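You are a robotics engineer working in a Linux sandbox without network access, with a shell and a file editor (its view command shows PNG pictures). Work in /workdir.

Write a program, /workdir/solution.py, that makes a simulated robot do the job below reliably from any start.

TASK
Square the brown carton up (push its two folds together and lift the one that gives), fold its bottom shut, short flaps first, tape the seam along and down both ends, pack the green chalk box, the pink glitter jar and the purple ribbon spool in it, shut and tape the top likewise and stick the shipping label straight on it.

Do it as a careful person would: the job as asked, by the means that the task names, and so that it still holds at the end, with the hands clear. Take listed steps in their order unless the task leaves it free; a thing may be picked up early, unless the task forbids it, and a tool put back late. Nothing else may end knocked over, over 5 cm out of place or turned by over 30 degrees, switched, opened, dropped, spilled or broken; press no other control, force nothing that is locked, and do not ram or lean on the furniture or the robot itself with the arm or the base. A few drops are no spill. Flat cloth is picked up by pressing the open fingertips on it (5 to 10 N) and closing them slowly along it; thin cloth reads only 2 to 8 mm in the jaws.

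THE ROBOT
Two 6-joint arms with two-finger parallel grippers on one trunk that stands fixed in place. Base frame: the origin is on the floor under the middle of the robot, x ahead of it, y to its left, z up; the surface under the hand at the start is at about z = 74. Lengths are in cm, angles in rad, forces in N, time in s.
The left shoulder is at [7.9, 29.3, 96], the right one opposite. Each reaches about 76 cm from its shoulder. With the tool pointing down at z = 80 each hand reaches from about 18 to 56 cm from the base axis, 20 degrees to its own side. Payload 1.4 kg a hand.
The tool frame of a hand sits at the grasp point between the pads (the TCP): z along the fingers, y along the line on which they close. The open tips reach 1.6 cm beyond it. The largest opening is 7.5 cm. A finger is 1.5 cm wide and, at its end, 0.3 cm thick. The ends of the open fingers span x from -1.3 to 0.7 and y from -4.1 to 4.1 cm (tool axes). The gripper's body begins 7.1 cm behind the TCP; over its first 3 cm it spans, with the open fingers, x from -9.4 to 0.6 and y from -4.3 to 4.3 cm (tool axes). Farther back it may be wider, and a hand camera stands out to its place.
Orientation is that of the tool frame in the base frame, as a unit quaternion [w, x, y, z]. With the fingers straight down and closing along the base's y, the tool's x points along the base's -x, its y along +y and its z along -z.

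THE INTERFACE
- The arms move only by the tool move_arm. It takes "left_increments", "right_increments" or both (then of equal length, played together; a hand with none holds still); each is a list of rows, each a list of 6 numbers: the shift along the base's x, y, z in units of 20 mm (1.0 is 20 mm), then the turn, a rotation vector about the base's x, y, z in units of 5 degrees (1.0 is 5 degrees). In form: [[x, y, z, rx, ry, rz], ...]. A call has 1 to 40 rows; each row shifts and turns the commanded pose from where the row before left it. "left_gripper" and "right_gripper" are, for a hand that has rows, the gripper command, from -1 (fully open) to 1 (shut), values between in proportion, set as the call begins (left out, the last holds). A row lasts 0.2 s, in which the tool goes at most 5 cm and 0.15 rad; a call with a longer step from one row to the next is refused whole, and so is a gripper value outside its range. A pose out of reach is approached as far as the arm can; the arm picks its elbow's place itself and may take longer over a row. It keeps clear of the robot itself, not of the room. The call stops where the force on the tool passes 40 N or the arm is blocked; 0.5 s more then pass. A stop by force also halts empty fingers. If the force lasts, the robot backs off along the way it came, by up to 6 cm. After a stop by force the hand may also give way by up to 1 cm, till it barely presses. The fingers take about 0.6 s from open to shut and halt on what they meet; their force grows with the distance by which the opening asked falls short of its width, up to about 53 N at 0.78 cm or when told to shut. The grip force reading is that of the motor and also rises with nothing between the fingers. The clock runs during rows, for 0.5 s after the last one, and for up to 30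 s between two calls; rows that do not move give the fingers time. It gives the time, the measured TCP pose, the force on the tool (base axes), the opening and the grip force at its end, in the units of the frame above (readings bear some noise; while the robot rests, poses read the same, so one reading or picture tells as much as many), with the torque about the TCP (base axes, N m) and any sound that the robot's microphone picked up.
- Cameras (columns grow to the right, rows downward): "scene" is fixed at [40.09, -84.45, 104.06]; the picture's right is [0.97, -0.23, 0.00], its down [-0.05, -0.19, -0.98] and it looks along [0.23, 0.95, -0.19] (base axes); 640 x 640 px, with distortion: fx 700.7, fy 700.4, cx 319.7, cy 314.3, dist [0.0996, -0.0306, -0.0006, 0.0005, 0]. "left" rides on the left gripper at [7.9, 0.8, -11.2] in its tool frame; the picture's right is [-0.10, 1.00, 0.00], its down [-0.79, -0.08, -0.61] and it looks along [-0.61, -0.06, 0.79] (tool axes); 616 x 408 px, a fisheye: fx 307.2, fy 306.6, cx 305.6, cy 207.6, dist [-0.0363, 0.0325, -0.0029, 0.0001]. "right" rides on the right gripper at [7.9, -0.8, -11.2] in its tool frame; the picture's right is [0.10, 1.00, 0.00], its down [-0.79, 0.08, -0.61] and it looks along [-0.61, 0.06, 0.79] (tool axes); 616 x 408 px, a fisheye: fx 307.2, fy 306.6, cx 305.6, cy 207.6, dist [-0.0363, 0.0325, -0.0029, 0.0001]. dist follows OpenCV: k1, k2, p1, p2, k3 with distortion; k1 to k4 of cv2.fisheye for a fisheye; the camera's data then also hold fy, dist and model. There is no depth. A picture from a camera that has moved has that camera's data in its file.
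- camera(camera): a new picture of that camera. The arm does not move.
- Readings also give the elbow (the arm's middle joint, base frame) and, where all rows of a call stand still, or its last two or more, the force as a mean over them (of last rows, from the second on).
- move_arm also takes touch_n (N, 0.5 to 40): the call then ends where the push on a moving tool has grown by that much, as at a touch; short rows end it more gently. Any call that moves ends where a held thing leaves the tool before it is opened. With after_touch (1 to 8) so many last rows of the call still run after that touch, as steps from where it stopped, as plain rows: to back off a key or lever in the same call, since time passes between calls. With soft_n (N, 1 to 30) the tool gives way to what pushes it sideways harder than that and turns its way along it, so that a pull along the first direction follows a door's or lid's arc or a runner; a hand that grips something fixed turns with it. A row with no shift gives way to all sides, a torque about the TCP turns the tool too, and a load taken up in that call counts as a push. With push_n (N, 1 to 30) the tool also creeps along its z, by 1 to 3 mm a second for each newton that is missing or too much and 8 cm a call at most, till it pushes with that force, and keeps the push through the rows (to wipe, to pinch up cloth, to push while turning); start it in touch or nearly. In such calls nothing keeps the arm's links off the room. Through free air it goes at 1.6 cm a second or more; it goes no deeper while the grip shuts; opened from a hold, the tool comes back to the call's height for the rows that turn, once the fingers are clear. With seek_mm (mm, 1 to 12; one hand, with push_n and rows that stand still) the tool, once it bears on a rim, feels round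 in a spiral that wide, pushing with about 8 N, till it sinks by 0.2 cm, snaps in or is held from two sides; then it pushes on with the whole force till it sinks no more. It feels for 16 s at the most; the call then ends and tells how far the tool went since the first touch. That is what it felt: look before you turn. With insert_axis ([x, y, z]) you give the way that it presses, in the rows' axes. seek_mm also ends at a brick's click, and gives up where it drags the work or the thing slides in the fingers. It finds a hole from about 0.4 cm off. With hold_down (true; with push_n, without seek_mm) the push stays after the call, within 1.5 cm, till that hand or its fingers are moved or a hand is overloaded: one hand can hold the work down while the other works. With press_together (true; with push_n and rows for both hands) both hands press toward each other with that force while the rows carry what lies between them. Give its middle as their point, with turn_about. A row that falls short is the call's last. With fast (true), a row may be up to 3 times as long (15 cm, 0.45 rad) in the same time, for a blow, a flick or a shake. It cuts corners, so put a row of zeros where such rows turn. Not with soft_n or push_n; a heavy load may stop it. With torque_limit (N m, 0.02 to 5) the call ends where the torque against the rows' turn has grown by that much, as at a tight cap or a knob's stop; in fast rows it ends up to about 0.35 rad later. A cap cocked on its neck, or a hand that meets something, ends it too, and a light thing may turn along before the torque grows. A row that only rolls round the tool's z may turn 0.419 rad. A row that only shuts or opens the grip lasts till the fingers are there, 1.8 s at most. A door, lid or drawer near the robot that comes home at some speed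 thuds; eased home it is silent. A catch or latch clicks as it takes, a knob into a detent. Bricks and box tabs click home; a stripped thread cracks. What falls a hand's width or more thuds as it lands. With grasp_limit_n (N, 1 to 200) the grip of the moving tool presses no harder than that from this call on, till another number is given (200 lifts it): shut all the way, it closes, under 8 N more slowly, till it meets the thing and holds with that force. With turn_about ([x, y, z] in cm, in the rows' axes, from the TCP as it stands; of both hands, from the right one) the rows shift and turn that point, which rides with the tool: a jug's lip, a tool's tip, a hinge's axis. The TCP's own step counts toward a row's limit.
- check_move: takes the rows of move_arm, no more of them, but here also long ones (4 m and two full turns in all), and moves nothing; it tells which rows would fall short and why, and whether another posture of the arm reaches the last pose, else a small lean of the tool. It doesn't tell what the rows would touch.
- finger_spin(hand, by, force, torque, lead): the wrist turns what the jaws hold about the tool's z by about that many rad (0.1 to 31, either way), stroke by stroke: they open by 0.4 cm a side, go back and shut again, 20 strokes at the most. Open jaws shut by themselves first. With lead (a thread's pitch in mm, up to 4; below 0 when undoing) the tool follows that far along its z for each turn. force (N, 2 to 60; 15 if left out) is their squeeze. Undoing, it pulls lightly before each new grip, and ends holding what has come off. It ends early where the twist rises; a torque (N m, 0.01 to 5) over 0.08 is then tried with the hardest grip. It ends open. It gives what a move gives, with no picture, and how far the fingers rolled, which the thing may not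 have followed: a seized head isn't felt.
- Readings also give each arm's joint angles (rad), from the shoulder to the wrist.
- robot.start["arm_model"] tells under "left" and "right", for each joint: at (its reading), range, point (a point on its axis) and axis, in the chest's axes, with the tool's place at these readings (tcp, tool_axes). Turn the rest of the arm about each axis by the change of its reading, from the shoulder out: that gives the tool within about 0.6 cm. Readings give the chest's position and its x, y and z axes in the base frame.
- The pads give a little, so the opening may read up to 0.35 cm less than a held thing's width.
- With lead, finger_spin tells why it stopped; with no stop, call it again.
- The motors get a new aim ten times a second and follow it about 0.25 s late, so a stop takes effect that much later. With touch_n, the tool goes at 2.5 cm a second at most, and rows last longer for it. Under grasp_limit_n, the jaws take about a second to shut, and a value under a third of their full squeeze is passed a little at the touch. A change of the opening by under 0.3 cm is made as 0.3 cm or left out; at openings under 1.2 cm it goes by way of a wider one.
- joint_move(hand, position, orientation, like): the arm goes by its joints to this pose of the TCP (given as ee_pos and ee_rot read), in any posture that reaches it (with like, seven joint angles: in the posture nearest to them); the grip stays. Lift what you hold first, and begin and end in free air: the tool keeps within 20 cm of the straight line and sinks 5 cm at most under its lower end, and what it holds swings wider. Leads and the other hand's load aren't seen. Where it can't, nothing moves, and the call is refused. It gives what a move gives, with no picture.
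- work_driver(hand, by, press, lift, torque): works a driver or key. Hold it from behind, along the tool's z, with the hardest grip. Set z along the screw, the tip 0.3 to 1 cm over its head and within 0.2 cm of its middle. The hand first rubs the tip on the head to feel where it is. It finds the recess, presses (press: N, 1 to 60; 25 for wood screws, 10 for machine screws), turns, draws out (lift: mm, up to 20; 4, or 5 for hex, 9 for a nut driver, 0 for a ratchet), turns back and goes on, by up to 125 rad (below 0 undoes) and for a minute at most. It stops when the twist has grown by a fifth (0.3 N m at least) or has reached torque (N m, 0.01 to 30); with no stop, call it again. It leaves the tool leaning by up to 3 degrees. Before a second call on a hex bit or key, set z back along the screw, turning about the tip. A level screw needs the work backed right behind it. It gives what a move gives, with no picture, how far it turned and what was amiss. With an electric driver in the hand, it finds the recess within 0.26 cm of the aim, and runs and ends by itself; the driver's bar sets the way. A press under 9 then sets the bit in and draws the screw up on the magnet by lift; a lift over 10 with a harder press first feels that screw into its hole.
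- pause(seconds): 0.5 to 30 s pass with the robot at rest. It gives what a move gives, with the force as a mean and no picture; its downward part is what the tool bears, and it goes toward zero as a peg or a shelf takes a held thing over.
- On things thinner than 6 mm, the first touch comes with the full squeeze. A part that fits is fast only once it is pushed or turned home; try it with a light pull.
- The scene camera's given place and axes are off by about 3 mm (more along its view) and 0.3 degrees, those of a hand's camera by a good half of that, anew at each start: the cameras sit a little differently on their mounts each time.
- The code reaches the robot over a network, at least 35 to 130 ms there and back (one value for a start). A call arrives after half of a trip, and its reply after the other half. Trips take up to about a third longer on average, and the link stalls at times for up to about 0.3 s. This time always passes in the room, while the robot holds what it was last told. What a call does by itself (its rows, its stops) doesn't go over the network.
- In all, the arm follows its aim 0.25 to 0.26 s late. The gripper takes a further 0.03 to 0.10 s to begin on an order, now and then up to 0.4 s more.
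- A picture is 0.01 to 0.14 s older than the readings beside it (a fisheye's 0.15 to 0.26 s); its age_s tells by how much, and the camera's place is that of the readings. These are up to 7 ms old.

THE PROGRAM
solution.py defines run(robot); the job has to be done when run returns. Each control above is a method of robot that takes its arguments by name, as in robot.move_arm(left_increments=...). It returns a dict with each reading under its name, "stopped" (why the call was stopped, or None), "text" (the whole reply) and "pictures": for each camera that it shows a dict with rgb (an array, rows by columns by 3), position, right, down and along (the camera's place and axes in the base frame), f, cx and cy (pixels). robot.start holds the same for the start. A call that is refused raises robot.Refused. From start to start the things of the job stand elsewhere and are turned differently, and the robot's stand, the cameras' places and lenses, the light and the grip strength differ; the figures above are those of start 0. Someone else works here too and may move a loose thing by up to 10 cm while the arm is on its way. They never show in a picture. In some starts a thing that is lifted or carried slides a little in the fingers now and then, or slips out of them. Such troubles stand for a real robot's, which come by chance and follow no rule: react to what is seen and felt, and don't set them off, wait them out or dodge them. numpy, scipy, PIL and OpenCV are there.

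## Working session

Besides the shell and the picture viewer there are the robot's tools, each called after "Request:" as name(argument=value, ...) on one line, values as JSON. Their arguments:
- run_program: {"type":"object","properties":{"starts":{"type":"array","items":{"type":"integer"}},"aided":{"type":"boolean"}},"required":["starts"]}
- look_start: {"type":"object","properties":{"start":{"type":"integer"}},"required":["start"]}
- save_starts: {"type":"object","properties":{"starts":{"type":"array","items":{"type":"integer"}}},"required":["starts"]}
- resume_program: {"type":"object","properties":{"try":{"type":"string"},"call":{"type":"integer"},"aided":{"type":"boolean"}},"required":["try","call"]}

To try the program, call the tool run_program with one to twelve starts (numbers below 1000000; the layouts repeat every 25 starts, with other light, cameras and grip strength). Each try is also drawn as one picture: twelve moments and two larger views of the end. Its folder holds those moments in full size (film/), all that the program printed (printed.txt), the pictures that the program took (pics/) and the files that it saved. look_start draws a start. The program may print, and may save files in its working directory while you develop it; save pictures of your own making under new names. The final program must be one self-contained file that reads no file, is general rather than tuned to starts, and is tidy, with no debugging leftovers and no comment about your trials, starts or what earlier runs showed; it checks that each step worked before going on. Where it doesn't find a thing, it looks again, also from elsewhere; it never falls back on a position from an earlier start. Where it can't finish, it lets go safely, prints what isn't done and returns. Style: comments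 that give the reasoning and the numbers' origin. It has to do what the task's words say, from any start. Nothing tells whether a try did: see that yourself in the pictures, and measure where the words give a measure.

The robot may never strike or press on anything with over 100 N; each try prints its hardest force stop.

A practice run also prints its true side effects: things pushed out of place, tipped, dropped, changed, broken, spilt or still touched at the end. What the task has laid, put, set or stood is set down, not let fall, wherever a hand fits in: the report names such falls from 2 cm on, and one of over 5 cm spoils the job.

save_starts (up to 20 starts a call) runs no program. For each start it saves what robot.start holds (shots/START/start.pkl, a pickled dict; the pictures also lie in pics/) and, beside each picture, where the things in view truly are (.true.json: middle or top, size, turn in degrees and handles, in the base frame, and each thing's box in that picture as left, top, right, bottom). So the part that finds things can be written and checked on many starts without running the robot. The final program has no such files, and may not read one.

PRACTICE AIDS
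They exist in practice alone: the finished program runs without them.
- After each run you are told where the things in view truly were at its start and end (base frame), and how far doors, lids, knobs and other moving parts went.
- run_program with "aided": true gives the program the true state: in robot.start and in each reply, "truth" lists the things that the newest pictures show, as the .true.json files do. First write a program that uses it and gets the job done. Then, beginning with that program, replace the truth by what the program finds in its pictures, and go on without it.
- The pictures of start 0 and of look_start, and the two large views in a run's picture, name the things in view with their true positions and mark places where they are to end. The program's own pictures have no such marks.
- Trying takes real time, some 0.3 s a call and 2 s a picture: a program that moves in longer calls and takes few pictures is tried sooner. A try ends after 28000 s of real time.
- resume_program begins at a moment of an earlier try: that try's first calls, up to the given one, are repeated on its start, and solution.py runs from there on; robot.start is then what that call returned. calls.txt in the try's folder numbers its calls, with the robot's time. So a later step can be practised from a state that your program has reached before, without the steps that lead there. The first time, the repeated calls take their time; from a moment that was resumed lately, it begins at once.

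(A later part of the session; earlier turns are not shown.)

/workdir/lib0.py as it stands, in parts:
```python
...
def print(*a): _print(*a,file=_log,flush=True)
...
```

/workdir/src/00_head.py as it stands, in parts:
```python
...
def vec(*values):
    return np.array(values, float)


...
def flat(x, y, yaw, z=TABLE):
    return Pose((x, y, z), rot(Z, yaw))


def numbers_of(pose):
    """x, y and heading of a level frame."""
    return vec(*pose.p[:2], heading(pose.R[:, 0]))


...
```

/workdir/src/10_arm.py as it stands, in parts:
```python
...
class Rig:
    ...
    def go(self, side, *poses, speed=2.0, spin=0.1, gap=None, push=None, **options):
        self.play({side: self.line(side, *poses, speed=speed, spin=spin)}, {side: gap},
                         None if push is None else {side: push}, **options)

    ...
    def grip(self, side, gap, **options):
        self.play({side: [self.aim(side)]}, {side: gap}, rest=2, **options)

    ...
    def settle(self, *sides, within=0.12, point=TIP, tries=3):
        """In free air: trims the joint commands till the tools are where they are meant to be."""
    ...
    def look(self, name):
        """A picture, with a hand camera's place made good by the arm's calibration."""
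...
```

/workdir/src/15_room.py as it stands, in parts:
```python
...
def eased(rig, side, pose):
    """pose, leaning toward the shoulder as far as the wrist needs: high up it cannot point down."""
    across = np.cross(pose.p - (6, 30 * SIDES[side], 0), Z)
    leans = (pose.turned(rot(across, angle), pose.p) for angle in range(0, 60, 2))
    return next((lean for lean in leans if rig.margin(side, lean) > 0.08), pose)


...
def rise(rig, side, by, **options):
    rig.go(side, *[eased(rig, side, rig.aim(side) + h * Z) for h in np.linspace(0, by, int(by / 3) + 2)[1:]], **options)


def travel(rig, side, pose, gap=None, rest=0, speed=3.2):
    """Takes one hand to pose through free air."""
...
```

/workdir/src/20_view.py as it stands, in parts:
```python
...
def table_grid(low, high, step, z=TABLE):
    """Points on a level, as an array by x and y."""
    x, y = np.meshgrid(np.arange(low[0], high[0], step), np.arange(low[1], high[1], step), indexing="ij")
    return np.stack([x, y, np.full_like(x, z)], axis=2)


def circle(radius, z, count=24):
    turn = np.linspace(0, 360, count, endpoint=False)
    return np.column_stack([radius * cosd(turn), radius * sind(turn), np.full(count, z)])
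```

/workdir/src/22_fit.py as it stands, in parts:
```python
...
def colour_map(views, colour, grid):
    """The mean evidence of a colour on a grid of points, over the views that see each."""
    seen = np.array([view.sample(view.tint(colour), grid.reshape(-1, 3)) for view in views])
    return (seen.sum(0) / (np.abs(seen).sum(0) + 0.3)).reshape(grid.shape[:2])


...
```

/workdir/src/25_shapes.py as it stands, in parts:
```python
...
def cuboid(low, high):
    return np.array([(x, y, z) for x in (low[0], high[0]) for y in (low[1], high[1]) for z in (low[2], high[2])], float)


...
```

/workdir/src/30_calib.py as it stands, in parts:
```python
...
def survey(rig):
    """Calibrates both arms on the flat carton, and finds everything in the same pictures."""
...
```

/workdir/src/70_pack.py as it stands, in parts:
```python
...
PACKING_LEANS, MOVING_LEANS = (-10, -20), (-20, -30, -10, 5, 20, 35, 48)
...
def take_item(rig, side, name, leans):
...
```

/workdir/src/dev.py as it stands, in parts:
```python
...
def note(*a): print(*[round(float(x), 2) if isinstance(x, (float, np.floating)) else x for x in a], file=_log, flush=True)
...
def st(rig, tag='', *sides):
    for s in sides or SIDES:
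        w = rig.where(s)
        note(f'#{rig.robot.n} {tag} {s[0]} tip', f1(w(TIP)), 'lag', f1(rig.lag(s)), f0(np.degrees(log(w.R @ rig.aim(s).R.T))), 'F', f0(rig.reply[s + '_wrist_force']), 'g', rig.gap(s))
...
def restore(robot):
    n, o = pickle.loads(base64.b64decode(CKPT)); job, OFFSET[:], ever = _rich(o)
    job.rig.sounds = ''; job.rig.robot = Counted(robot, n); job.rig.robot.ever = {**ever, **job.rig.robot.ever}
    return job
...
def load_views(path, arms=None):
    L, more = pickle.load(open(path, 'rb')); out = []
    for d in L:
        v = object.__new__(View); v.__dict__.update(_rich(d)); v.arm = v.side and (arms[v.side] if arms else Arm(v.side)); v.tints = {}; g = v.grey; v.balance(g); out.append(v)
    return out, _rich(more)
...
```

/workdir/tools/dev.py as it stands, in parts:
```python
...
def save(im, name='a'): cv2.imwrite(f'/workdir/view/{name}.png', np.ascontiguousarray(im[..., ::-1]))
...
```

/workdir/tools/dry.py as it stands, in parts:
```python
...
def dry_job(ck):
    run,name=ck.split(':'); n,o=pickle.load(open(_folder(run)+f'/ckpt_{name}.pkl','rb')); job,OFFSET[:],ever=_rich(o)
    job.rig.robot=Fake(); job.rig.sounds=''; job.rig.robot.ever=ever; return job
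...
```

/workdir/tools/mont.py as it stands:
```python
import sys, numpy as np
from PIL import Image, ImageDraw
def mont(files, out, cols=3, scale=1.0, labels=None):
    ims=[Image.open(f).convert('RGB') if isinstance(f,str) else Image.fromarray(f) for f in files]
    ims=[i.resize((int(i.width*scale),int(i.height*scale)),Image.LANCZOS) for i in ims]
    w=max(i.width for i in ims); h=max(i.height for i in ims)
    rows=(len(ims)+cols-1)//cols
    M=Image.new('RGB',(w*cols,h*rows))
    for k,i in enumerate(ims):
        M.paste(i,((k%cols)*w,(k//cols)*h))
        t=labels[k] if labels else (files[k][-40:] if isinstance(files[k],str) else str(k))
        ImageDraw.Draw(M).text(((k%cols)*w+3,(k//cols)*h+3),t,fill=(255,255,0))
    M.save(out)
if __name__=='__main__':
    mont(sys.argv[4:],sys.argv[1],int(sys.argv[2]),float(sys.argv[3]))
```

```bash
cd /workdir; cat > /tmp/t1.py <<'EOF'
exec(open('/workdir/tools/dry.py').read())
ims=[]
for k in (110,106):
    job=dry_job(f'088_start{k}:1'); rig=job.rig
    V,M=load_views(f'/workdir/runs/088_start{k}/survey.pkl',rig.arms)
    t=rig.things['table']; print(k,numbers_of(t))
    g=table_grid(vec(0,-110),vec(120,70),0.4)
    m=colour_map(V,'table',g)
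    im=np.dstack([(127+127*m).astype(np.uint8)]*3).copy()
    px=lambda p:(int((p[1]+110)/0.4),int(p[0]/0.4))
    cv2.polylines(im,[cv2.convexHull(np.array([px(q) for q in t(cuboid((-35,-60,0),(35,60,0)))],np.int32))],True,(255,0,0),1)
    cv2.circle(im,px((32,30)),4,(0,255,0),-1)
    ims.append(im[::-1,::-1].copy())
save(cv2.resize(np.hstack(ims),None,fx=1.3,fy=1.3))
EOF
rm -f view/a.png; python3 /tmp/t1.py
```

```text
110 [ 61. -23.   0.]
106 [ 58. -23.   0.]
```

View /workdir/view/a.png

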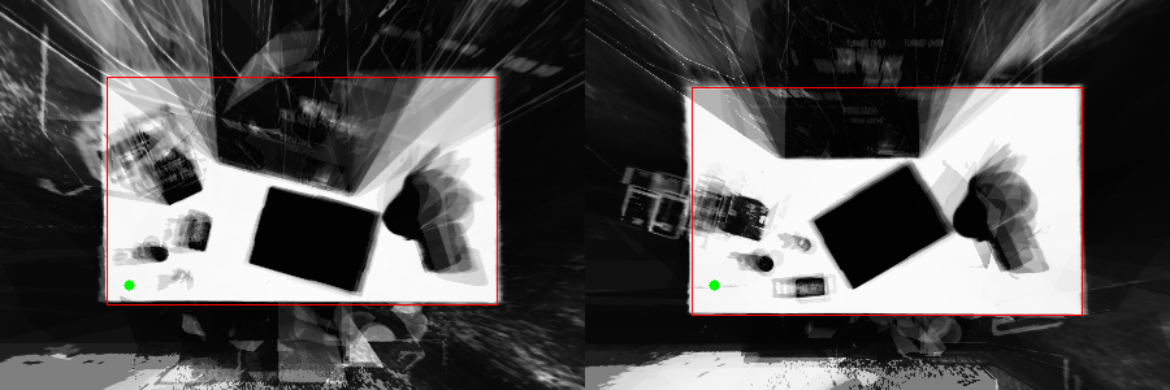

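```bash
cd /workdir; cat build.py; cat tools/exp_all.py; cat > exp.py <<'EOF'
def experiment(robot):
    job=restore(robot); rig=job.rig
    def show(tag):
        rig.look('scene'); rig.look('left'); st(rig,tag,'left'); t=rig.robot.truth.get('green chalk box'); note(tag, t and (t['centre'],t['yaw'],t['tilt']))
    g=take_item(rig,'left','chalk box',MOVING_LEANS); note(g.p,g.R)
    place=flat(32,30,20); side='left'; grip=g
    travel(rig, side, eased(rig, side, place @ grip + 5 * Z)); show('over')
    rig.go(side, place @ grip + 2 * Z); rig.settle(side)
    rig.go(side, place @ grip + -0.2 * Z, speed=0.5); show('down')
    rig.grip(side, 6.1, grasp_limit_n=200); show('open')
    rise(rig, side, 6, speed=1.2); show('up')
EOF
./build.py exp.py 088_start110:1
```

```text
#!/usr/bin/env python3
"""build.py [exp file] [run folder:checkpoint name]  -> solution.py (dev build)"""
import sys,glob,base64,pickle,os
os.chdir('/workdir')
exp=sys.argv[1] if len(sys.argv)>1 else 'exp.py'
s=''.join(open(f).read() for f in sorted(glob.glob('src/[0-9]*.py')))+open('src/dev.py').read()
ck='None'
if len(sys.argv)>2:
    run,name=sys.argv[2].split(':'); d=sorted(glob.glob(f'runs/{run}*'),key=len)[0]; raw=open(f'{d}/ckpt_{name}.pkl','rb').read()
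    ck=repr(base64.b64encode(raw).decode()); print('resume',os.path.basename(d),'call',pickle.loads(raw)[0])
s+=f'CKPT={ck}\n'+open(exp).read()
compile(s,'solution.py','exec'); open('solution.py','w').write(s)
def experiment(robot):
    job=Job(Rig(Counted(robot))); steps(job,0,12)
resume 088_start110 call 39
```

Request:
resume_program(try="088_start110", call=39, aided=true)

```text
start 110: the program ran to its end; ended at 104 s after 25 calls; force stops 0; side effects: prize chalk on the floor; prize chalk was dropped, not set down; picture: runs/089_start110/film.png
truly, at the start (base frame, cm): brown carton middle [49.2, -19.2, 74.2], turned -106.0 degrees; green chalk box middle [48.7, 8.8, 75.2], turned -13.0 degrees; brown carton inside top [44.9, -18.0, 81.3], turned -106.0 degrees; pink glitter jar middle [35.9, 12.8, 75.8], turned 70.0 degrees; purple ribbon spool middle [43.0, 20.8, 75.4], turned 109.0 degrees; shipping label middle [61.8, 13.7, 81.5], turned -65.0 degrees; brown carton front bottom flap middle [40.9, -16.8, 74.2], turned to 0.0 degrees (shut 90.0, open 0.0); brown carton left bottom flap middle [42.1, -14.0, 74.8], turned to 0.0 degrees (shut 90.0, open 0.0); brown carton back bottom flap middle [37.1, -30.3, 75.1], turned to 0.0 degrees (shut 90.0, open 0.0); brown carton right bottom flap middle [36.6, -33.3, 74.4], turned to -0.0 degrees (shut 90.0, open 0.0); brown carton left wall middle [50.1, -16.3, 74.8], turned to 2.0 degrees (shut 90.0, open 0.0); brown carton back wall middle [45.4, -32.6, 75.1], turned to 178.0 degrees (shut 90.0, open 0.0); brown carton left top flap middle [58.0, -18.6, 74.8], turned to 0.0 degrees (shut 90.0, open 0.0); brown carton front top flap middle [57.5, -21.6, 74.2], turned to 0.0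 degrees (shut 90.0, open 0.0); brown carton back top flap middle [53.7, -35.0, 75.1], turned to 0.0 degrees (shut 90.0, open 0.0); leaflet middle [74.3, -20.0, 87.3], turned -105.0 degrees
truly, at the end (base frame, cm): brown carton middle [49.2, -19.2, 74.2], turned -106.0 degrees; green chalk box middle [33.9, -3.5, 1.2], turned -116.0 degrees; brown carton inside top [44.9, -18.0, 81.3], turned -106.0 degrees; pink glitter jar middle [35.9, 12.8, 75.8], turned 70.0 degrees; purple ribbon spool middle [43.0, 20.8, 75.4], turned 109.0 degrees; shipping label middle [61.8, 13.7, 81.5], turned -65.0 degrees; brown carton right bottom flap middle [36.6, -33.3, 74.4], turned to -0.0 degrees (shut 90.0, open 0.0); brown carton back bottom flap middle [37.1, -30.3, 75.1], turned to 0.0 degrees (shut 90.0, open 0.0); brown carton right wall middle [44.6, -35.6, 74.4], turned to 2.0 degrees (shut 90.0, open 0.0); blue tape gun middle [50.9, -55.1, 76.9], turned 18.0 degrees; brown carton back wall middle [45.4, -32.6, 75.1], turned to 178.0 degrees (shut 90.0, open 0.0); label feeder middle [64.8, 15.1, 77.7], turned -65.0 degrees; brown carton back top flap middle [53.7, -35.0, 75.1], turned to 0.0 degrees (shut 90.0, open 0.0); brown carton front bottom flap middle [40.9, -16.8, 74.2], turned to 0.0 degrees (shut 90.0, open 0.0)
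truly, parts that move: brown carton front bottom flap turns from 90 (shut) to 0 (open) degrees: 0 at the start, 0 to 0 on the way, 0 at the end; brown carton left bottom flap turns from 90 (shut) to 0 (open) degrees: 0 at the start, 0 to 0 on the way, 0 at the end; brown carton back bottom flap turns from 90 (shut) to 0 (open) degrees: 0 at the start, 0 to 0 on the way, 0 at the end; brown carton right bottom flap turns from 90 (shut) to 0 (open) degrees: -0 at the start, -0 to -0 on the way, -0 at the end; brown carton left wall turns from 90 (shut) to 0 (open) degrees: 2 at the start, 2 to 2 on the way, 2 at the end; brown carton back wall turns from 90 (shut) to 0 (open) degrees: 178 at the start, 178 to 178 on the way, 178 at the end; brown carton left top flap turns from 90 (shut) to 0 (open) degrees: 0 at the start, 0 to 0 on the way, 0 at the end; brown carton front top flap turns from 90 (shut) to 0 (open) degrees: 0 at the start, 0 to 0 on the way, 0 at the end
```

```bash
cd /workdir; cat runs/089_start110/log.txt | cut -c1-200; ls runs/089_start110/pics/*.png | tr '\n' ' '; rm -f view/a.png; python3 tools/mont.py view/a.png 4 0.5 $(ls runs/089_start110/pics/*.png | tail -8) >/dev/null
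```

```text
  hover chalk box [ 0.2  0.1 -0.4] 0.74
#47 chalk box l tip 45.4 8.6 74.3 lag -0.2 -0.2 -0.3 (0 0 0) F (0 0 2) g 5.16
    chalk box in box 33.4 0.6 -8.3 tilt 0 in hand 2.9 0.3 -0.4
[-2.8  0.   2.1] [[-0.9  0.   0.3]
 [ 0.   1.  -0. ]
 [-0.3 -0.  -0.9]]
#51 over l tip 29.8 29.3 79.6 lag -0.2 0.0 -0.1 (0 1 0) F (4 -2 -2) g 5.16
over ([27.9, 28.8, 80.4], 19.0, 0)
#58 down l tip 29.9 29.2 74.4 lag -0.1 -0.1 -0.0 (0 0 0) F (-1 2 2) g 5.16
down ([27.9, 28.8, 75.2], 19.0, 0)
  SOUND 59 ['thud']
#61 open l tip 29.9 29.2 74.4 lag -0.1 -0.1 -0.1 (0 0 0) F (0 2 0) g 6.07
open ([33.9, -3.5, 1.2], -116.0, 0)
#64 up l tip 30.3 29.2 80.6 lag 0.2 -0.1 0.2 (0 -1 -1) F (0 1 -4) g 6.07
up ([33.9, -3.5, 1.2], -116.0, 0)
runs/089_start110/pics/052_scene.png runs/089_start110/pics/055_left.png runs/089_start110/pics/066_scene.png runs/089_start110/pics/067_left.png runs/089_start110/pics/074_scene.png runs/089_start110/pics/075_left.png runs/089_start110/pics/077_scene.png runs/089_start110/pics/078_left.png runs/089_start110/pics/080_scene.png runs/089_start110/pics/081_left.png 
```

View /workdir/view/a.png

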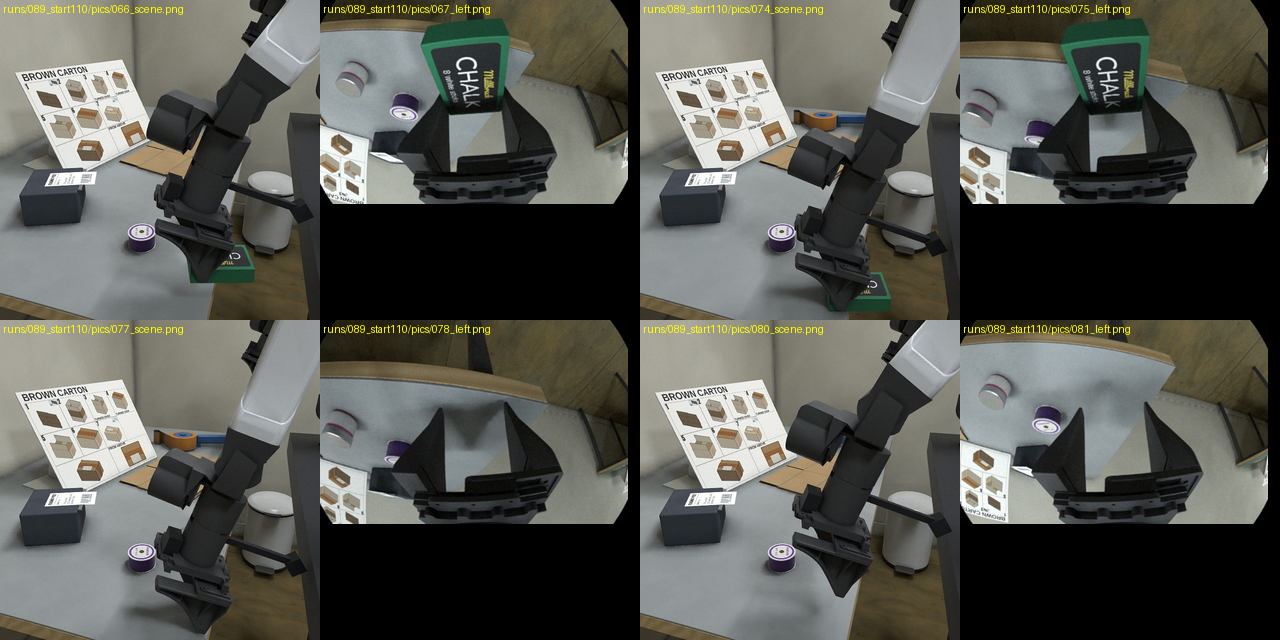

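```bash
cd /workdir; grep -n -A200 "===== 7" runs/088_start104/log.txt | grep -v "box .* yaw.*behind\|behind" | cut -c1-170 | sed -n 1,32p; echo ...; grep -n -A200 "===== 9" runs/088_start104/log.txt | cut -c1-170 | head -40
```

```text
155:===== 7 pack it
156-  #331 SEE 35.4 -4.4 49.9 S sh 1 (0 0 5 0) q 0.94 | err 0.4 0.0 -0.1 -1 wall 88.3 B -,90,90,90 T 0,0,0,0
157-  hover chalk box [-0.3  0.2  1.4] 0.68
158-#339 chalk box l tip 31.3 29.7 74.7 lag -0.1 0.1 -0.2 (0 0 0) F (0 0 1) g 5.18
159-    chalk box in box 25.1 26.3 1.3 tilt 0 in hand -2.7 -0.9 1.3
160-  moves chalk box left [31.8 31.8 81.4] [30. 32.  0.] 3
161-  hover chalk box [-0.2 -0.1 -0.5] 0.68
162-#356 chalk box l tip 27.3 31.8 74.7 lag -0.3 -0.0 -0.1 (0 1 1) F (-1 -1 3) g 5.18
163-    chalk box in box 24.1 27.6 1.3 tilt 0 in hand -3.5 0.4 0.4
164-  confirm [ 0.2 -0.7 -0.5] 0.95 0.94
165-#364 in l tip 31.1 -10.0 78.3 lag 0.4 0.1 0.6 (0 -1 0) F (1 0 0) g 5.18
166-  #364  box 35.6 -4.0 79.2 yaw 49 z (0 0 10) wall 88.3 B 90,90,90,90 T -,0,0,0
167-    chalk box in box -4.6 -0.2 4.6 tilt 5 in hand -2.9 0.1 0.7
168-    chalk box in box -4.6 -0.2 1.9 tilt 0 in hand -6.4 1.9 18.8
169-  #371 SEE 35.4 -4.3 50.0 S sh -0 (0 0 0 0) q 0.91 | err 0.4 -0.0 -0.0 -1 wall 88.3 B 90,90,90,90 T 0,0,0,0
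170-  hover glitter jar [0. 0. 0.] 0.49
171-#380 glitter jar l tip 28.2 22.8 75.8 lag -0.3 0.1 -0.2 (0 0 0) F (-1 0 1) g 0.1
172-    glitter jar in box 21.1 25.2 1.8 tilt 0 in hand 5.5 -2.3 2.6
173-TROUBLE missed the glitter jar ['pack_item:take_item(rig, "left", name, PACKING_LEA', 'take_item:raise Trouble(f"missed the {name}")']
174-  #390 SEE 35.3 -4.5 49.5 S sh -0 (0 0 0 0) q 0.94 | err 0.5 0.1 -0.1 -1 wall 88.3 B 90,-,90,90 T 0,0,0,0
175-  hover glitter jar [2.1 5.  0. ] 0.41
176-  sees glitter jar [29.7 28.   0. ] 0.57 2
177-  hover glitter jar [0. 0. 0.] 0.56
178-#405 glitter jar l tip 29.7 28.3 75.8 lag -0.2 0.1 -0.2 (0 0 0) F (-1 0 1) g 4.5
179-    glitter jar in box 21.0 25.7 1.8 tilt 0 in hand 0.5 0.3 1.7
180-  confirm [ 0.2 -0.8 -0.1] 0.95 0.93
181-#413 in l tip 37.8 -3.8 79.2 lag 0.1 -0.2 1.0 (0 -1 0) F (0 -1 4) g 4.46
182-  #413  box 35.6 -4.0 79.2 yaw 49 z (0 0 10) wall 88.3 B 90,-,90,90 T 0,0,0,0
183-    glitter jar in box 1.5 -1.3 4.7 tilt 8 in hand -0.3 -0.2 2.0
184-    glitter jar in box 4.3 -1.7 3.0 tilt 86 in hand -0.9 -2.4 19.5
185-  #420 SEE 35.4 -4.4 49.6 S sh 0 (0 0 0 0) q 0.89 | err 0.4 0.0 -0.1 -1 wall 88.3 B 90,90,-,90 T 0,0,0,0
186-  hover ribbon spool [-0.3  0.   0. ] 0.62
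...
219:===== 9 tape its top
220-  sees gun [ 56.3 -71.9  15.1] 0.73 2
221-  hover gun [ 0.6  0.  -0.4] 0.7
222-#518 gun r tip 37.6 -73.4 74.9 lag -0.2 -0.1 0.0 (0 0 0) F (0 -4 3) g 2.18
223-    gun centre off -1.8 0.3 0.2 yaw 14.0 tilt 0
224-  confirm [ 0.  -0.7 -0.1] 0.95 0.92
225-#525 down 28 l tip 44.4 -12.3 85.3 lag 0.5 -0.4 0.4 (0 -1 0) F (-3 2 12) g 3.98
226-  #525  box 48.1 -16.3 79.2 yaw 133 z (0 0 10) wall 90.7 B -,-,90,90 T 90,90,90,90
227-#526 -12.4 -4.1 -10.0 0.0 0.0 at -11.9 0.3 -4.7 box -0.1 -0.2  B -,-,90,90 T 
228-    gun centre off -1.1 0.0 0.5 yaw 126.0 tilt 91
229-#529 -11.5 -4.1 -10.0 0.0 0.0 at -11.8 -0.2 -3.9 box -0.1 -0.2  B -,-,90,90 T 
230-#530 -11.5 -4.1 -10.0 5.0 0.0 at -11.5 0.0 -4.0 box -0.1 -0.2 rip B -,-,90,90 T 
231-#531 -11.5 -0.9 -10.0 5.0 0.0 at -9.2 0.2 0.3 box -0.1 -0.2 rip B -,-,90,90 T 
232-TROUBLE the roller is off its way ['tape_seam:lay(-AT_WALL, -0.9, -10, 5, 0)', 'lay:raise Trouble("the roller is off its way']
233-    gun centre off -1.9 0.3 0.1 yaw 13.0 tilt 1
234-  #553 SEE 48.0 -16.2 132.0 S sh -1 (90 90 85 85) q 0.94 | err -0.1 -0.0 -0.1 1 wall 90.7 B -,-,90,90 T 90,90,90,90
235-  sees gun [ 57.  -72.   14.7] 0.74 2
236-  hover gun [0.3 0.2 0.8] 0.71
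237-#566 gun r tip 38.2 -73.8 75.3 lag -0.0 -0.2 0.4 (0 0 0) F (2 -3 3) g 2.18
238-    gun centre off -1.8 0.2 -0.2 yaw 14.0 tilt 0
239-  confirm [-0.1 -0.9 -0.6] 0.96 0.92
240-#573 down 28 l tip 43.5 -11.2 85.2 lag -0.6 0.6 0.3 (2 1 0) F (-2 3 16) g 3.98
241-  #573  box 48.1 -16.3 79.2 yaw 133 z (0 0 10) wall 90.7 B -,-,90,90 T 90,-,90,90
242-#574 -12.4 -4.1 -10.0 0.0 0.0 at -11.9 0.2 -4.7 box -0.1 -0.0  B -,-,90,90 T 
243-    gun centre off -1.2 0.1 -0.4 yaw 99.0 tilt 96
244-#578 -11.5 -4.1 -10.0 0.0 0.0 at -11.8 0.1 -4.0 box -0.1 -0.0  B -,-,90,90 T 
245-#579 -11.5 -4.1 -10.0 5.0 0.0 at -11.4 0.0 -4.0 box -0.1 -0.0  B -,-,90,90 T 
246-#580 -11.5 -4.1 -10.0 6.0 0.0 at -11.4 0.1 -4.0 box -0.1 -0.0  B -,-,90,90 T 
247-  ERR 581 right [0.038, -0.018, 0.012, 0.129] roll
248-#581 -11.5 -4.1 -10.0 7.0 0.0 at -11.5 0.0 -4.0 box -0.1 -0.0  B -,-,90,90 T 
249-TROUBLE the tape does not stick ['tape_seam:lay(-AT_WALL, TAIL, -10, 5, 0, rest=2)', 'lay:raise Trouble("the tape does not stick")']
250-    gun centre off -1.8 0.3 -0.6 yaw 15.0 tilt 4
251-  #601 SEE 48.1 -16.1 132.4 S sh -1 (90 90 85 85) q 0.94 | err -0.1 0.1 -0.1 1 wall 90.7 B -,-,90,90 T 90,90,90,90
252-  sees gun [ 58.  -72.1  14.9] 0.75 2
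253-  hover gun [0.3 0.2 0.5] 0.71
254-#614 gun r tip 39.1 -73.5 74.8 lag -0.2 0.1 -0.1 (0 0 0) F (1 -2 2) g 2.18
255-    gun centre off -1.8 0.4 0.2 yaw 14.0 tilt 1
256-  STOP 616 stopped in row 4 (right hand): the held thing left the tool; the commanded pose is now the measured one
257-TROUBLE stopped in row 4 (right hand): the held thing left the tool; the commanded pose is now the measured one ['tape_seam:travel(rig, "right", top @ gun_tool(-15,',
258-  #623 SEE 48.0 -16.3 132.1 S sh -2 (90 90 85 85) q 0.93 | err -0.1 -0.1 -0.1 1 wall 90.7 B -,-,90,90 T 90,90,90,90
```

```bash
cd /workdir; for d in runs/088_start1{04,06,07,10} runs/082_*; do echo $d; grep -E "gun centre off.*tilt (8|9|10)[0-9]" $d/log.txt | cut -c19-70| tr '\n' '|'; echo; done; grep -n -A48 "===== 5" runs/088_start107/log.txt | cut -c1-150 | sed -n 6,50p
```

```text
runs/088_start104
 -0.8 0.1 0.7 yaw 112.0 tilt 92| -1.1 0.0 0.5 yaw 126.0 tilt 91| -1.2 0.1 -0.4 yaw 99.0 tilt 96|
runs/088_start106
 -1.1 0.4 0.3 yaw 125.0 tilt 92|
runs/088_start107
 -0.5 0.1 0.2 yaw 123.0 tilt 91| -0.5 0.1 0.0 yaw 119.0 tilt 92| -1.0 0.1 -0.0 yaw 127.0 tilt 92| -0.8 0.1 0.4 yaw 126.0 tilt 92| -0.7 0.2 -0.0 yaw 127.0 tilt 92| -0.7 0.1 0.3 yaw 130.0 tilt 91|
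runs/088_start110
 -1.5 -0.3 -0.3 yaw 130.0 tilt 92|
runs/082_start13
 -0.5 -0.2 0.4 yaw 123.0 tilt 92| -0.9 -0.3 0.3 yaw 122.0 tilt 92|
runs/082_start16
 -0.8 -0.3 0.2 yaw 123.0 tilt 92|
runs/082_start3

runs/082_start8
 -1.0 0.2 -0.1 yaw 127.0 tilt 91| -1.0 0.2 0.1 yaw 129.0 tilt 91|
133-  confirm [0.  0.1 0.1] 0.94 0.94
134-#311 down 28 l tip 40.0 -10.3 92.2 lag -0.1 -0.8 0.6 (-2 1 0) F (1 -2 16) g 3.91
135-  #311  box 43.9 -14.2 86.1 yaw 132 z (0 0 -10) wall 87.2 B 90,90,90,90 T 0,0,1,-
136-#312 -12.4 -4.1 -10.0 0.0 0.0 at -12.2 0.3 -5.0 box -0.0 0.3  B 90,90,90,90 
137-    gun centre off -0.5 0.1 0.2 yaw 123.0 tilt 91
138-#316 -11.5 -4.1 -10.0 0.0 0.0 at -11.7 -0.0 -4.0 box -0.0 0.3  B 90,90,90,90 
139-#317 -11.5 -4.1 -10.0 5.0 0.0 at -11.4 -0.0 -4.0 box -0.0 0.3 rip B 90,90,90,90 
140-#318 -11.5 -0.9 -10.0 5.0 0.0 at -11.4 -0.0 -1.0 box 0.0 0.3 rip B 90,90,90,90 
141-#319 -11.5 -0.5 -10.0 2.8 0.0 at -11.2 0.0 -0.5 box 0.0 0.3  B 90,90,90,90 
142-#320 -11.5 -0.1 -10.0 2.8 0.0 at -10.8 0.1 0.2 box 0.0 0.3  B 90,90,90,90 
143-#321 -11.2 0.3 -10.0 2.8 0.0 at -9.5 0.2 1.0 box 0.0 0.3  B 90,90,90,90 
144-#322 -10.8 0.7 -10.0 2.8 0.0 at -7.7 0.4 1.1 box 0.0 0.3  B 90,90,90,90 
145-#323 -4.0 0.9 -10.0 0.3 5.5 at -3.8 0.1 1.1 box -0.0 0.3 rip, rip B 90,90,90,90 
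146-#329 2.0 0.9 20.0 0.3 5.5 at 2.4 -0.1 1.1 box -0.0 0.3 rip, rip, rip, rip B 90,90,90,90 
147-#330 9.3 0.9 55.0 0.3 5.5 at 9.5 -0.4 1.0 box -0.0 0.3 rip, rip, rip, rip B 90,90,90,90 
148-#331 9.8 0.9 55.0 0.3 4.5 at 11.1 -0.1 -1.0 box -0.0 0.3  B 90,90,90,90 
149-#332 11.5 -1.8 55.0 -3.0 0.5 at 11.0 0.3 -2.4 box -0.0 0.3  B 90,90,90,90 
150-#333 11.5 -1.9 55.0 -5.0 0.0 at 11.0 0.4 -2.4 box -0.0 0.3 rip B 90,90,90,90 
151-#334 11.5 -4.1 55.0 -5.0 0.0 at 11.1 0.2 -4.1 box -0.0 0.3  B 90,90,90,90 
152-#335 11.5 -4.1 55.0 -6.0 0.0 at 10.8 0.4 -4.1 box -0.3 0.2  B 90,90,90,90 
153-#336 11.5 -4.1 55.0 -7.0 0.0 at 10.8 0.4 -4.1 box -0.4 0.2  B 90,90,90,90 
154-TROUBLE the tape does not stick ['tape_seam:lay(AT_WALL, TAIL, 55, -5, 0)', 'lay:raise Trouble("the tape does not stick")']
155-    gun centre off -0.5 0.0 0.3 yaw 11.0 tilt 1
156-  #360 SEE 44.5 -14.4 131.7 S sh -1 (90 90 90 90) q 0.92 | err -0.0 0.2 0.0 2 wall 87.2 B 90,90,90,90 T 0,0,1,-
157-  sees gun [ 59.9 -70.8   9.1] 0.72 2
158-  hover gun [0.2 0.1 0.4] 0.72
159-#373 gun r tip 40.9 -70.8 74.8 lag -0.1 -0.2 -0.1 (0 0 0) F (-1 2 1) g 2.17
160-    gun centre off -0.5 0.2 0.1 yaw 9.0 tilt 1
161-  confirm [0.1 0.1 0.1] 0.93 0.93
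162-#381 down 28 l tip 39.6 -9.9 92.2 lag -0.9 -0.0 0.5 (0 1 0) F (-3 1 15) g 4.0
163-  #381  box 44.3 -14.5 86.1 yaw 133 z (0 0 -10) wall 87.2 B 90,90,90,90 T 0,-,1,1
164-#382 -12.4 -4.1 -10.0 0.0 0.0 at -12.2 0.3 -4.8 box -0.0 0.2  B 90,90,90,90 
165-    gun centre off -0.5 0.1 0.0 yaw 119.0 tilt 92
166-#386 -11.5 -4.1 -10.0 0.0 0.0 at -11.6 0.1 -4.0 box -0.0 0.2  B 90,90,90,90 
167-#387 -11.5 -4.1 -10.0 5.0 0.0 at -11.4 0.0 -3.9 box 0.0 0.1 rip B 90,90,90,90 
168-#388 -11.5 -0.9 -10.0 5.0 0.0 at -11.4 0.0 -1.0 box 0.0 0.1 rip B 90,90,90,90 
169-#389 -11.5 -0.5 -10.0 2.8 0.0 at -11.2 0.0 -0.5 box 0.0 0.1  B 90,90,90,90 
170-#390 -11.5 -0.1 -10.0 2.8 0.0 at -10.8 0.2 0.2 box 0.0 0.1  B 90,90,90,90 
171-#391 -11.2 0.3 -10.0 2.8 0.0 at -8.9 0.3 0.9 box 0.0 0.1 rip B 90,90,90,90 
172-#392 -4.0 0.9 -10.0 0.3 5.5 at -4.0 0.1 1.1 box 0.0 0.1 rip, rip B 90,90,90,90 
173-#398 2.0 0.9 20.0 0.3 5.5 at 2.3 0.1 1.1 box 0.0 0.1 rip, rip, rip, rip B 90,90,90,90 
174-#399 9.3 0.9 55.0 0.3 5.5 at 9.3 -0.1 1.0 box 0.0 0.1 rip, rip, rip, rip B 90,90,90,90 
175-#400 9.8 0.9 55.0 0.3 4.5 at 10.9 -0.2 -0.3 box 0.0 0.1  B 90,90,90,90 
176-#401 11.5 -1.8 55.0 -3.0 0.5 at 11.0 0.5 -2.3 box 0.0 0.1  B 90,90,90,90 
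```

```bash
cd /workdir; grep -n -A62 "===== 9" runs/088_start107/log.txt | cut -c1-150 | sed -n 2,24p; rm -f view/a.png; cp runs/088_start107/film.png view/a.png; python3 -c "
from PIL import Image
i=Image.open('/workdir/view/a.png'); print(i.size); w,h=i.size; i.crop((0,int(h*0.55),w,h)).save('/workdir/view/a.png')"
```

```text
264-  sees gun [ 59.  -69.6  10.6] 0.72 2
265-  hover gun [ 0.3 -0.   0.2] 0.71
266-#643 gun r tip 40.3 -69.7 74.9 lag 0.1 0.1 0.0 (0 -1 0) F (-2 4 2) g 2.2
267-    gun centre off -0.7 0.2 -0.1 yaw 10.0 tilt 1
268-  confirm [ 0.1 -0.   0.6] 0.97 0.97
269-#651 down 28 l tip 43.5 -11.8 85.3 lag -0.2 -0.8 0.5 (-2 1 0) F (-1 0 15) g 3.94
270-  #651  box 47.9 -15.2 79.2 yaw 139 z (0 0 10) wall 87.2 B -,-,-,90 T 90,90,90,90
271-#652 -12.4 -4.1 -10.0 0.0 0.0 at -12.1 0.5 -4.9 box 0.0 0.4  B -,-,-,90 T 9
272-    gun centre off -1.0 0.1 -0.0 yaw 127.0 tilt 92
273-#656 -11.5 -4.1 -10.0 0.0 0.0 at -11.5 0.2 -4.3 box 0.0 0.4  B -,-,-,90 T 9
274-#657 -11.5 -4.1 -10.0 5.0 0.0 at -11.4 0.2 -4.3 box 0.0 0.4 rip B -,-,-,90 T 9
275-#658 -11.5 -0.9 -10.0 5.0 0.0 at -11.4 0.1 -1.0 box 0.0 0.4 rip B -,-,-,90 T 9
276-#659 -11.5 -0.5 -10.0 2.8 0.0 at -10.8 0.0 -0.3 box 0.0 0.4  B -,-,-,90 T 9
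277-#660 -11.5 -0.1 -10.0 2.8 0.0 at -10.6 0.1 0.1 box 0.0 0.4  B -,-,-,90 T 9
278-#661 -11.2 0.3 -10.0 2.8 0.0 at -8.2 0.2 0.5 box 0.0 0.4  B -,-,-,90 T 9
279-#662 -4.0 0.9 -10.0 0.3 5.5 at -3.5 0.4 0.7 box 0.0 0.4 rip, rip B -,-,-,90 T 9
280-#668 2.0 0.9 20.0 0.3 5.5 at 2.8 0.2 0.7 box 0.0 0.4 rip, rip, rip, rip B -,-,-,90 T 9
281-#669 9.3 0.9 55.0 0.3 5.5 at 10.9 0.6 -1.2 box -0.0 0.4 rip, rip, rip, rip B -,-,-,90 T 9
282-TROUBLE the roller is off its way ['tape_seam:lay(9.3, ROLLER - 0.3, 55, 0.3, 5.5)', 'lay:raise Trouble("the roller is off its way']
283-    gun centre off -0.7 0.2 -0.0 yaw 10.0 tilt 1
284-  #692 SEE 48.0 -15.2 137.5 S sh -6 (90 90 90 90) q 0.96 | err 0.0 0.1 -0.1 1 wall 87.2 B -,-,-,90 T 90,90,90,90
285-  sees gun [ 58.8 -70.3   9.4] 0.72 2
286-  hover gun [ 0.1 -0.1  0. ] 0.71
(1280, 1000)
```

View /workdir/view/a.png

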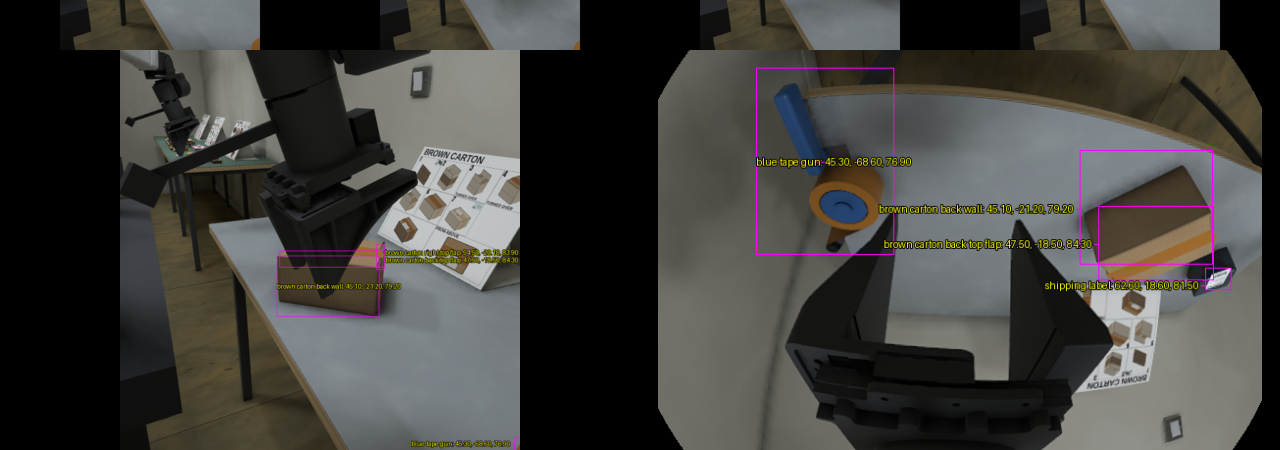

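```bash
cd /workdir; ls runs/088_start104/pics/*.png | tail -42 | xargs -n1 basename | tr '\n' ' '; grep -n "5[3-9][0-9] .*camera\|6[0-3][0-9] .*camera" runs/088_start104/calls.txt | wc -l; sed -n 258,275p runs/088_start104/log.txt | cut -c1-150
```

```text
472_left.png 474_right.png 475_scene.png 478_scene.png 485_left.png 487_right.png 488_scene.png 491_scene.png 506_left.png 508_right.png 509_scene.png 512_scene.png 521_left.png 523_right.png 524_scene.png 527_scene.png 536_left.png 538_right.png 539_scene.png 542_right.png 544_right.png 546_right.png 556_scene.png 584_left.png 587_right.png 588_scene.png 591_right.png 593_right.png 595_right.png 605_scene.png 633_left.png 635_right.png 636_scene.png 639_right.png 641_right.png 643_right.png 655_left.png 657_right.png 658_scene.png 661_right.png 663_right.png 665_right.png 19
  #623 SEE 48.0 -16.3 132.1 S sh -2 (90 90 85 85) q 0.93 | err -0.1 -0.1 -0.1 1 wall 90.7 B -,-,90,90 T 90,90,90,90
  sees gun [ 56.6 -75.   21.5] 0.73 2
  ERR 629 right [-0.001, 0.084, -0.172, 0.129] travel
  hover gun [0.7 0.3 0.4] 0.72
  !! margin 630 right -0.46 [-1.1  1.4  0.2  1.5  1.4 -1.4]
  ERR 631 right [0.008, 0.194, -0.349, 0.266] take_gun
  ERR 632 right [0.014, 0.142, -0.149, 0.161] settle
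  SOUND 632 ['thud']
  ERR 633 right [0.016, 0.215, -0.084, 0.118] settle
  STOP 634 stopped in row 2 (right hand): the arm was blocked (hand on something outside); the commanded pose is now the measured one
TROUBLE stopped in row 2 (right hand): the arm was blocked (hand on something outside); the commanded pose is now the measured one ['move_gun:take_gun
```

```bash
cd /workdir; P=runs/088_start104/pics; rm -f view/a.png; python3 tools/mont.py view/a.png 3 0.68 $P/546_right.png $P/587_right.png $P/595_right.png $P/635_right.png $P/643_right.png $P/663_right.png >/dev/null
```

```text
(no output)
```

View /workdir/view/a.png

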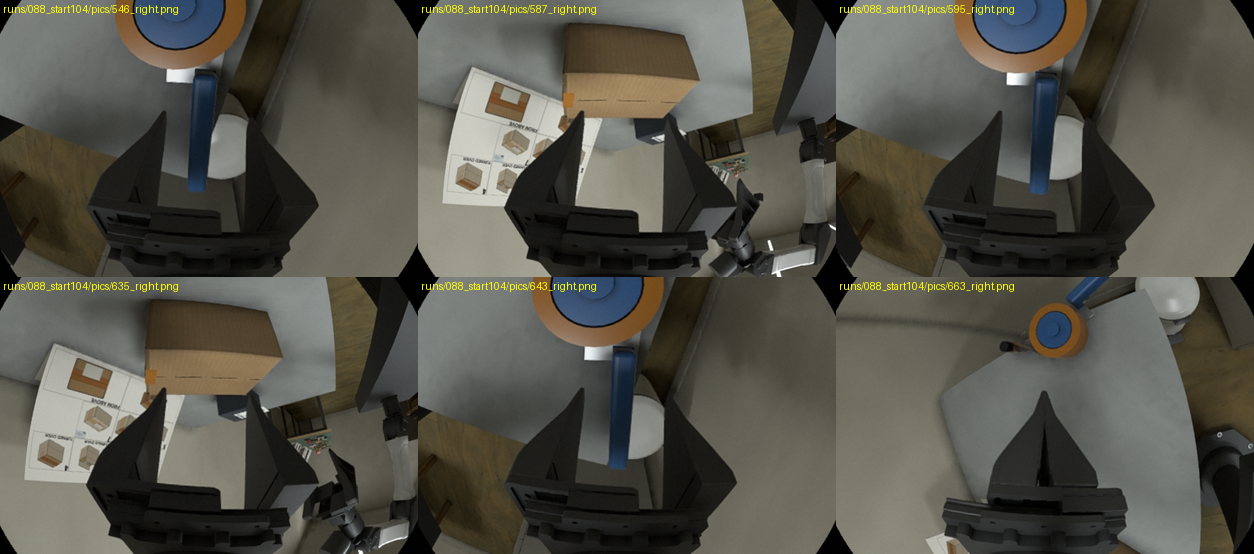

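```bash
cd /workdir; for k in 100 106 107; do echo == $k; grep -B7 -A1 "STOP.*40 N" runs/088_start$k/log.txt | grep -v TROUBLE | cut -c1-140 | grep -v "^{" | head -16; done; grep -h "push r tip" runs/088_start*/log.txt runs/082*/log.txt | cut -c1-100
```

```text
== 100
  #127 flat [ 42.5 -22.2  78.5] err [-0.1 -0.3  1.1] 2
#135 table l tip 45.8 -4.3 74.0 lag -0.3 -0.0 0.8 (-1 2 -1) F (-7 4 7) g 0.0
#135 table r tip 38.8 -39.9 74.2 lag -0.1 0.2 1.0 (1 1 0) F (-5 2 5) g 0.58
#136 touch l tip 45.8 -4.3 74.0 lag -0.3 -0.0 0.8 (-1 2 -1) F (-6 4 6) g 0.0
#136 touch r tip 39.7 -39.1 74.3 lag 0.3 -1.3 1.1 (-1 -1 -2) F (0 -10 2) g 0.61
  STOP 137 stopped in row 2 (right hand): the force on the tool passed its limit at 40 N (the readings are from after the stop); the command
== 106
  #132 flat [ 48.5 -25.   80.9] err [ 0.  -0.1 -0.5] 2
#140 table l tip 51.5 -7.0 74.3 lag 0.2 -0.0 1.1 (0 0 0) F (-2 2 6) g 0.0
#140 table r tip 45.8 -43.1 74.8 lag 0.2 -0.1 1.6 (1 0 0) F (-4 3 6) g 0.58
#141 touch l tip 51.5 -7.0 74.3 lag 0.1 -0.0 1.1 (0 0 0) F (-2 2 5) g 0.0
#141 touch r tip 46.2 -42.6 74.8 lag 0.2 -2.0 1.6 (-1 -1 -2) F (3 -13 4) g 0.59
  STOP 142 stopped in row 2 (right hand): the force on the tool passed its limit at 40 N (the readings are from after the stop); the command
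== 107
  #136 flat [ 45.7 -21.8  80.5] err [0.  0.1 0.3] 2
#144 table l tip 49.0 -3.8 74.1 lag 0.2 -0.0 0.9 (-1 0 0) F (-5 3 7) g 0.0
#144 table r tip 42.7 -39.6 74.5 lag -0.0 0.1 1.3 (1 1 0) F (-2 -3 5) g 0.59
#145 touch l tip 49.0 -3.7 74.1 lag 0.2 0.0 0.9 (-1 0 0) F (-6 2 6) g 0.0
#145 touch r tip 43.2 -38.9 74.6 lag 0.1 -1.6 1.4 (0 0 -2) F (1 -12 5) g 0.59
  STOP 146 stopped in row 2 (right hand): the force on the tool passed its limit at 40 N (the readings are from after the stop); the command
--
  #160 flat [ 45.9 -20.5  81.4] err [0.  0.2 0.6] 2
#168 table l tip 48.8 -2.5 74.1 lag 0.2 -0.1 0.9 (1 0 0) F (-3 3 7) g 0.0
#168 table r tip 43.0 -38.4 74.6 lag -0.2 0.2 1.4 (1 1 0) F (-6 4 7) g 0.78
#169 touch l tip 48.8 -2.5 74.2 lag 0.2 -0.1 1.0 (0 0 0) F (-2 2 6) g 0.0
#169 touch r tip 43.5 -37.8 74.6 lag -0.1 -1.6 1.4 (0 0 -2) F (0 -14 6) g 0.81
  STOP 170 stopped in row 2 (right hand): the force on the tool passed its limit at 40 N (the readings are from after the stop); the command
#176 push r tip 40.9 -37.7 74.3 lag 0.7 -0.8 1.1 (0 -1 -1) F (-6 -17 8) g 0.5
#143 push r tip 37.8 -40.3 74.3 lag 0.4 -0.8 1.1 (-1 -1 -1) F (-5 -21 9) g 0.51
#168 push r tip 43.9 -42.1 74.3 lag 0.8 -0.5 1.1 (-1 -2 0) F (-4 -16 7) g 0.53
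#166 push r tip 46.4 -40.9 74.8 lag 0.3 -0.7 1.6 (0 0 -1) F (-3 -17 8) g 0.52
#209 push r tip 43.5 -37.3 74.4 lag 0.4 -0.7 1.2 (0 0 -2) F (-4 -17 8) g 0.53
#121 push r tip 39.3 -43.4 74.3 lag 0.4 -0.6 1.1 (0 0 -1) F (-4 -18 7) g 0.48
#108 push r tip 45.2 -40.8 73.9 lag 0.2 -0.8 0.7 (-1 -1 -1) F (-4 -17 6) g 0.51
#135 push r tip 45.4 -32.4 74.2 lag 0.6 -0.4 1.0 (0 -1 -1) F (1 -18 6) g 0.48
#142 push r tip 47.5 -35.0 74.3 lag 0.8 -0.4 1.1 (0 -2 -1) F (-1 -15 6) g 0.49
#142 push r tip 44.0 -41.4 74.5 lag 0.8 -0.6 1.3 (-1 -2 -1) F (0 -18 6) g 0.51
```

```bash
cd /workdir; cat tools/dryrun.py; ls runs/*/ckpt_1.pkl | tr '\n' ' '; ls /tmp/*.pkl | head -40 | tr '\n' ' '; ls tools
```

```text
exec(open('/workdir/tools/dry.py').read())
import time,traceback
def close_in(rig, side, name, choose, gap, hover=6.0):
    before=rig.things[name]; grip=choose(before)
    travel(rig, side, eased(rig, side, before @ grip + hover * Z), gap=gap, rest=2)
    GRIPGAP[side]=ITEMS[name][1] if name in ITEMS else 2.2 if name=='gun' else 0
    return before,grip
def find(rig,name,side): return rig.things[name]
def measure_flat(rig): return rig.things['flat carton']
def confirm_flat(*a): pass
confirm=confirm_flat
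def see_carton(rig,carton,sides=SIDES):
    rig.room['carton']=carton.block()
    for s in sides:
        V=vantages(rig,s,carton.middle().p,(37,45),(35,55),['carton'])
        if not V: print('   no vantage',s); continue
        travel(rig,s,min(V,key=lambda o:np.abs(o[0]-rig.arms[s].read).sum())[2])
    return []
Rig.look=lambda self,name: None
_lag=Rig.lag
_send0=Rig.send
def _s(self,*a,**k):
    _send0(self,*a,**k); self.sounds+='rip'
Rig.send=_s
DRY_IGNORE|={'gun','flat carton','carton',*ITEMS}
last=int(os.environ.get('LAST',3))
for k in sys.argv[1:]:
    t=time.time(); print('==',k); ROWS[0]=0; GRIPGAP.clear()
    if ':' in k: job=dry_job(k); rig=job.rig; first=int(k.split(':')[1])
    else: rig=_rich(pickle.load(open(f'/tmp/stock_{k}.pkl','rb'))); rig.robot=Fake(); rig.sounds=''; job=Job(rig); job.gun_home=rig.things['gun']; first=1
    try:
        for i in range(first,last):
            if last>3: print('--',STEPS[i][0],ROWS[0])
            STEPS[i][1](job)
    except Trouble as e: print('TROUBLE',e,[f.name for f in traceback.extract_tb(e.__traceback__)])
    print('time %.0f'%(time.time()-t),'rows',ROWS[0])
runs/067_start16/ckpt_1.pkl runs/067_start8/ckpt_1.pkl runs/068_start13/ckpt_1.pkl runs/068_start16/ckpt_1.pkl runs/068_start8/ckpt_1.pkl runs/079_start13/ckpt_1.pkl runs/079_start16/ckpt_1.pkl runs/079_start8/ckpt_1.pkl runs/082_start13/ckpt_1.pkl runs/082_start16/ckpt_1.pkl runs/082_start3/ckpt_1.pkl runs/082_start8/ckpt_1.pkl runs/088_start100/ckpt_1.pkl runs/088_start101/ckpt_1.pkl runs/088_start102/ckpt_1.pkl runs/088_start104/ckpt_1.pkl runs/088_start105/ckpt_1.pkl runs/088_start106/ckpt_1.pkl runs/088_start107/ckpt_1.pkl runs/088_start109/ckpt_1.pkl runs/088_start110/ckpt_1.pkl runs/088_start111/ckpt_1.pkl /tmp/cal2_066_1.pkl /tmp/cal2_066_11.pkl /tmp/cal2_066_16.pkl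 /tmp/cal2_066_18.pkl /tmp/cal2_066_19.pkl /tmp/cal2_066_24.pkl /tmp/cal2_066_6.pkl /tmp/cal_066_1.pkl /tmp/cal_066_11.pkl /tmp/cal_066_16.pkl /tmp/cal_066_18.pkl /tmp/cal_066_19.pkl /tmp/cal_066_24.pkl /tmp/cal_066_6.pkl /tmp/cm_data.pkl /tmp/obs.pkl /tmp/res.pkl /tmp/stock_1.pkl /tmp/stock_11.pkl /tmp/stock_16.pkl /tmp/stock_18.pkl /tmp/stock_19.pkl /tmp/stock_24.pkl /tmp/stock_6.pkl camlib.py
clear.py
crop.py
dev.py
dry.py
dryrun.py
ends.py
exp_all.py
exp_of.sh
fit1.py
fit2.py
gunlib.py
label_exp.txt
last.sh
lay.py
mont.py
sub.py
sum.sh
```

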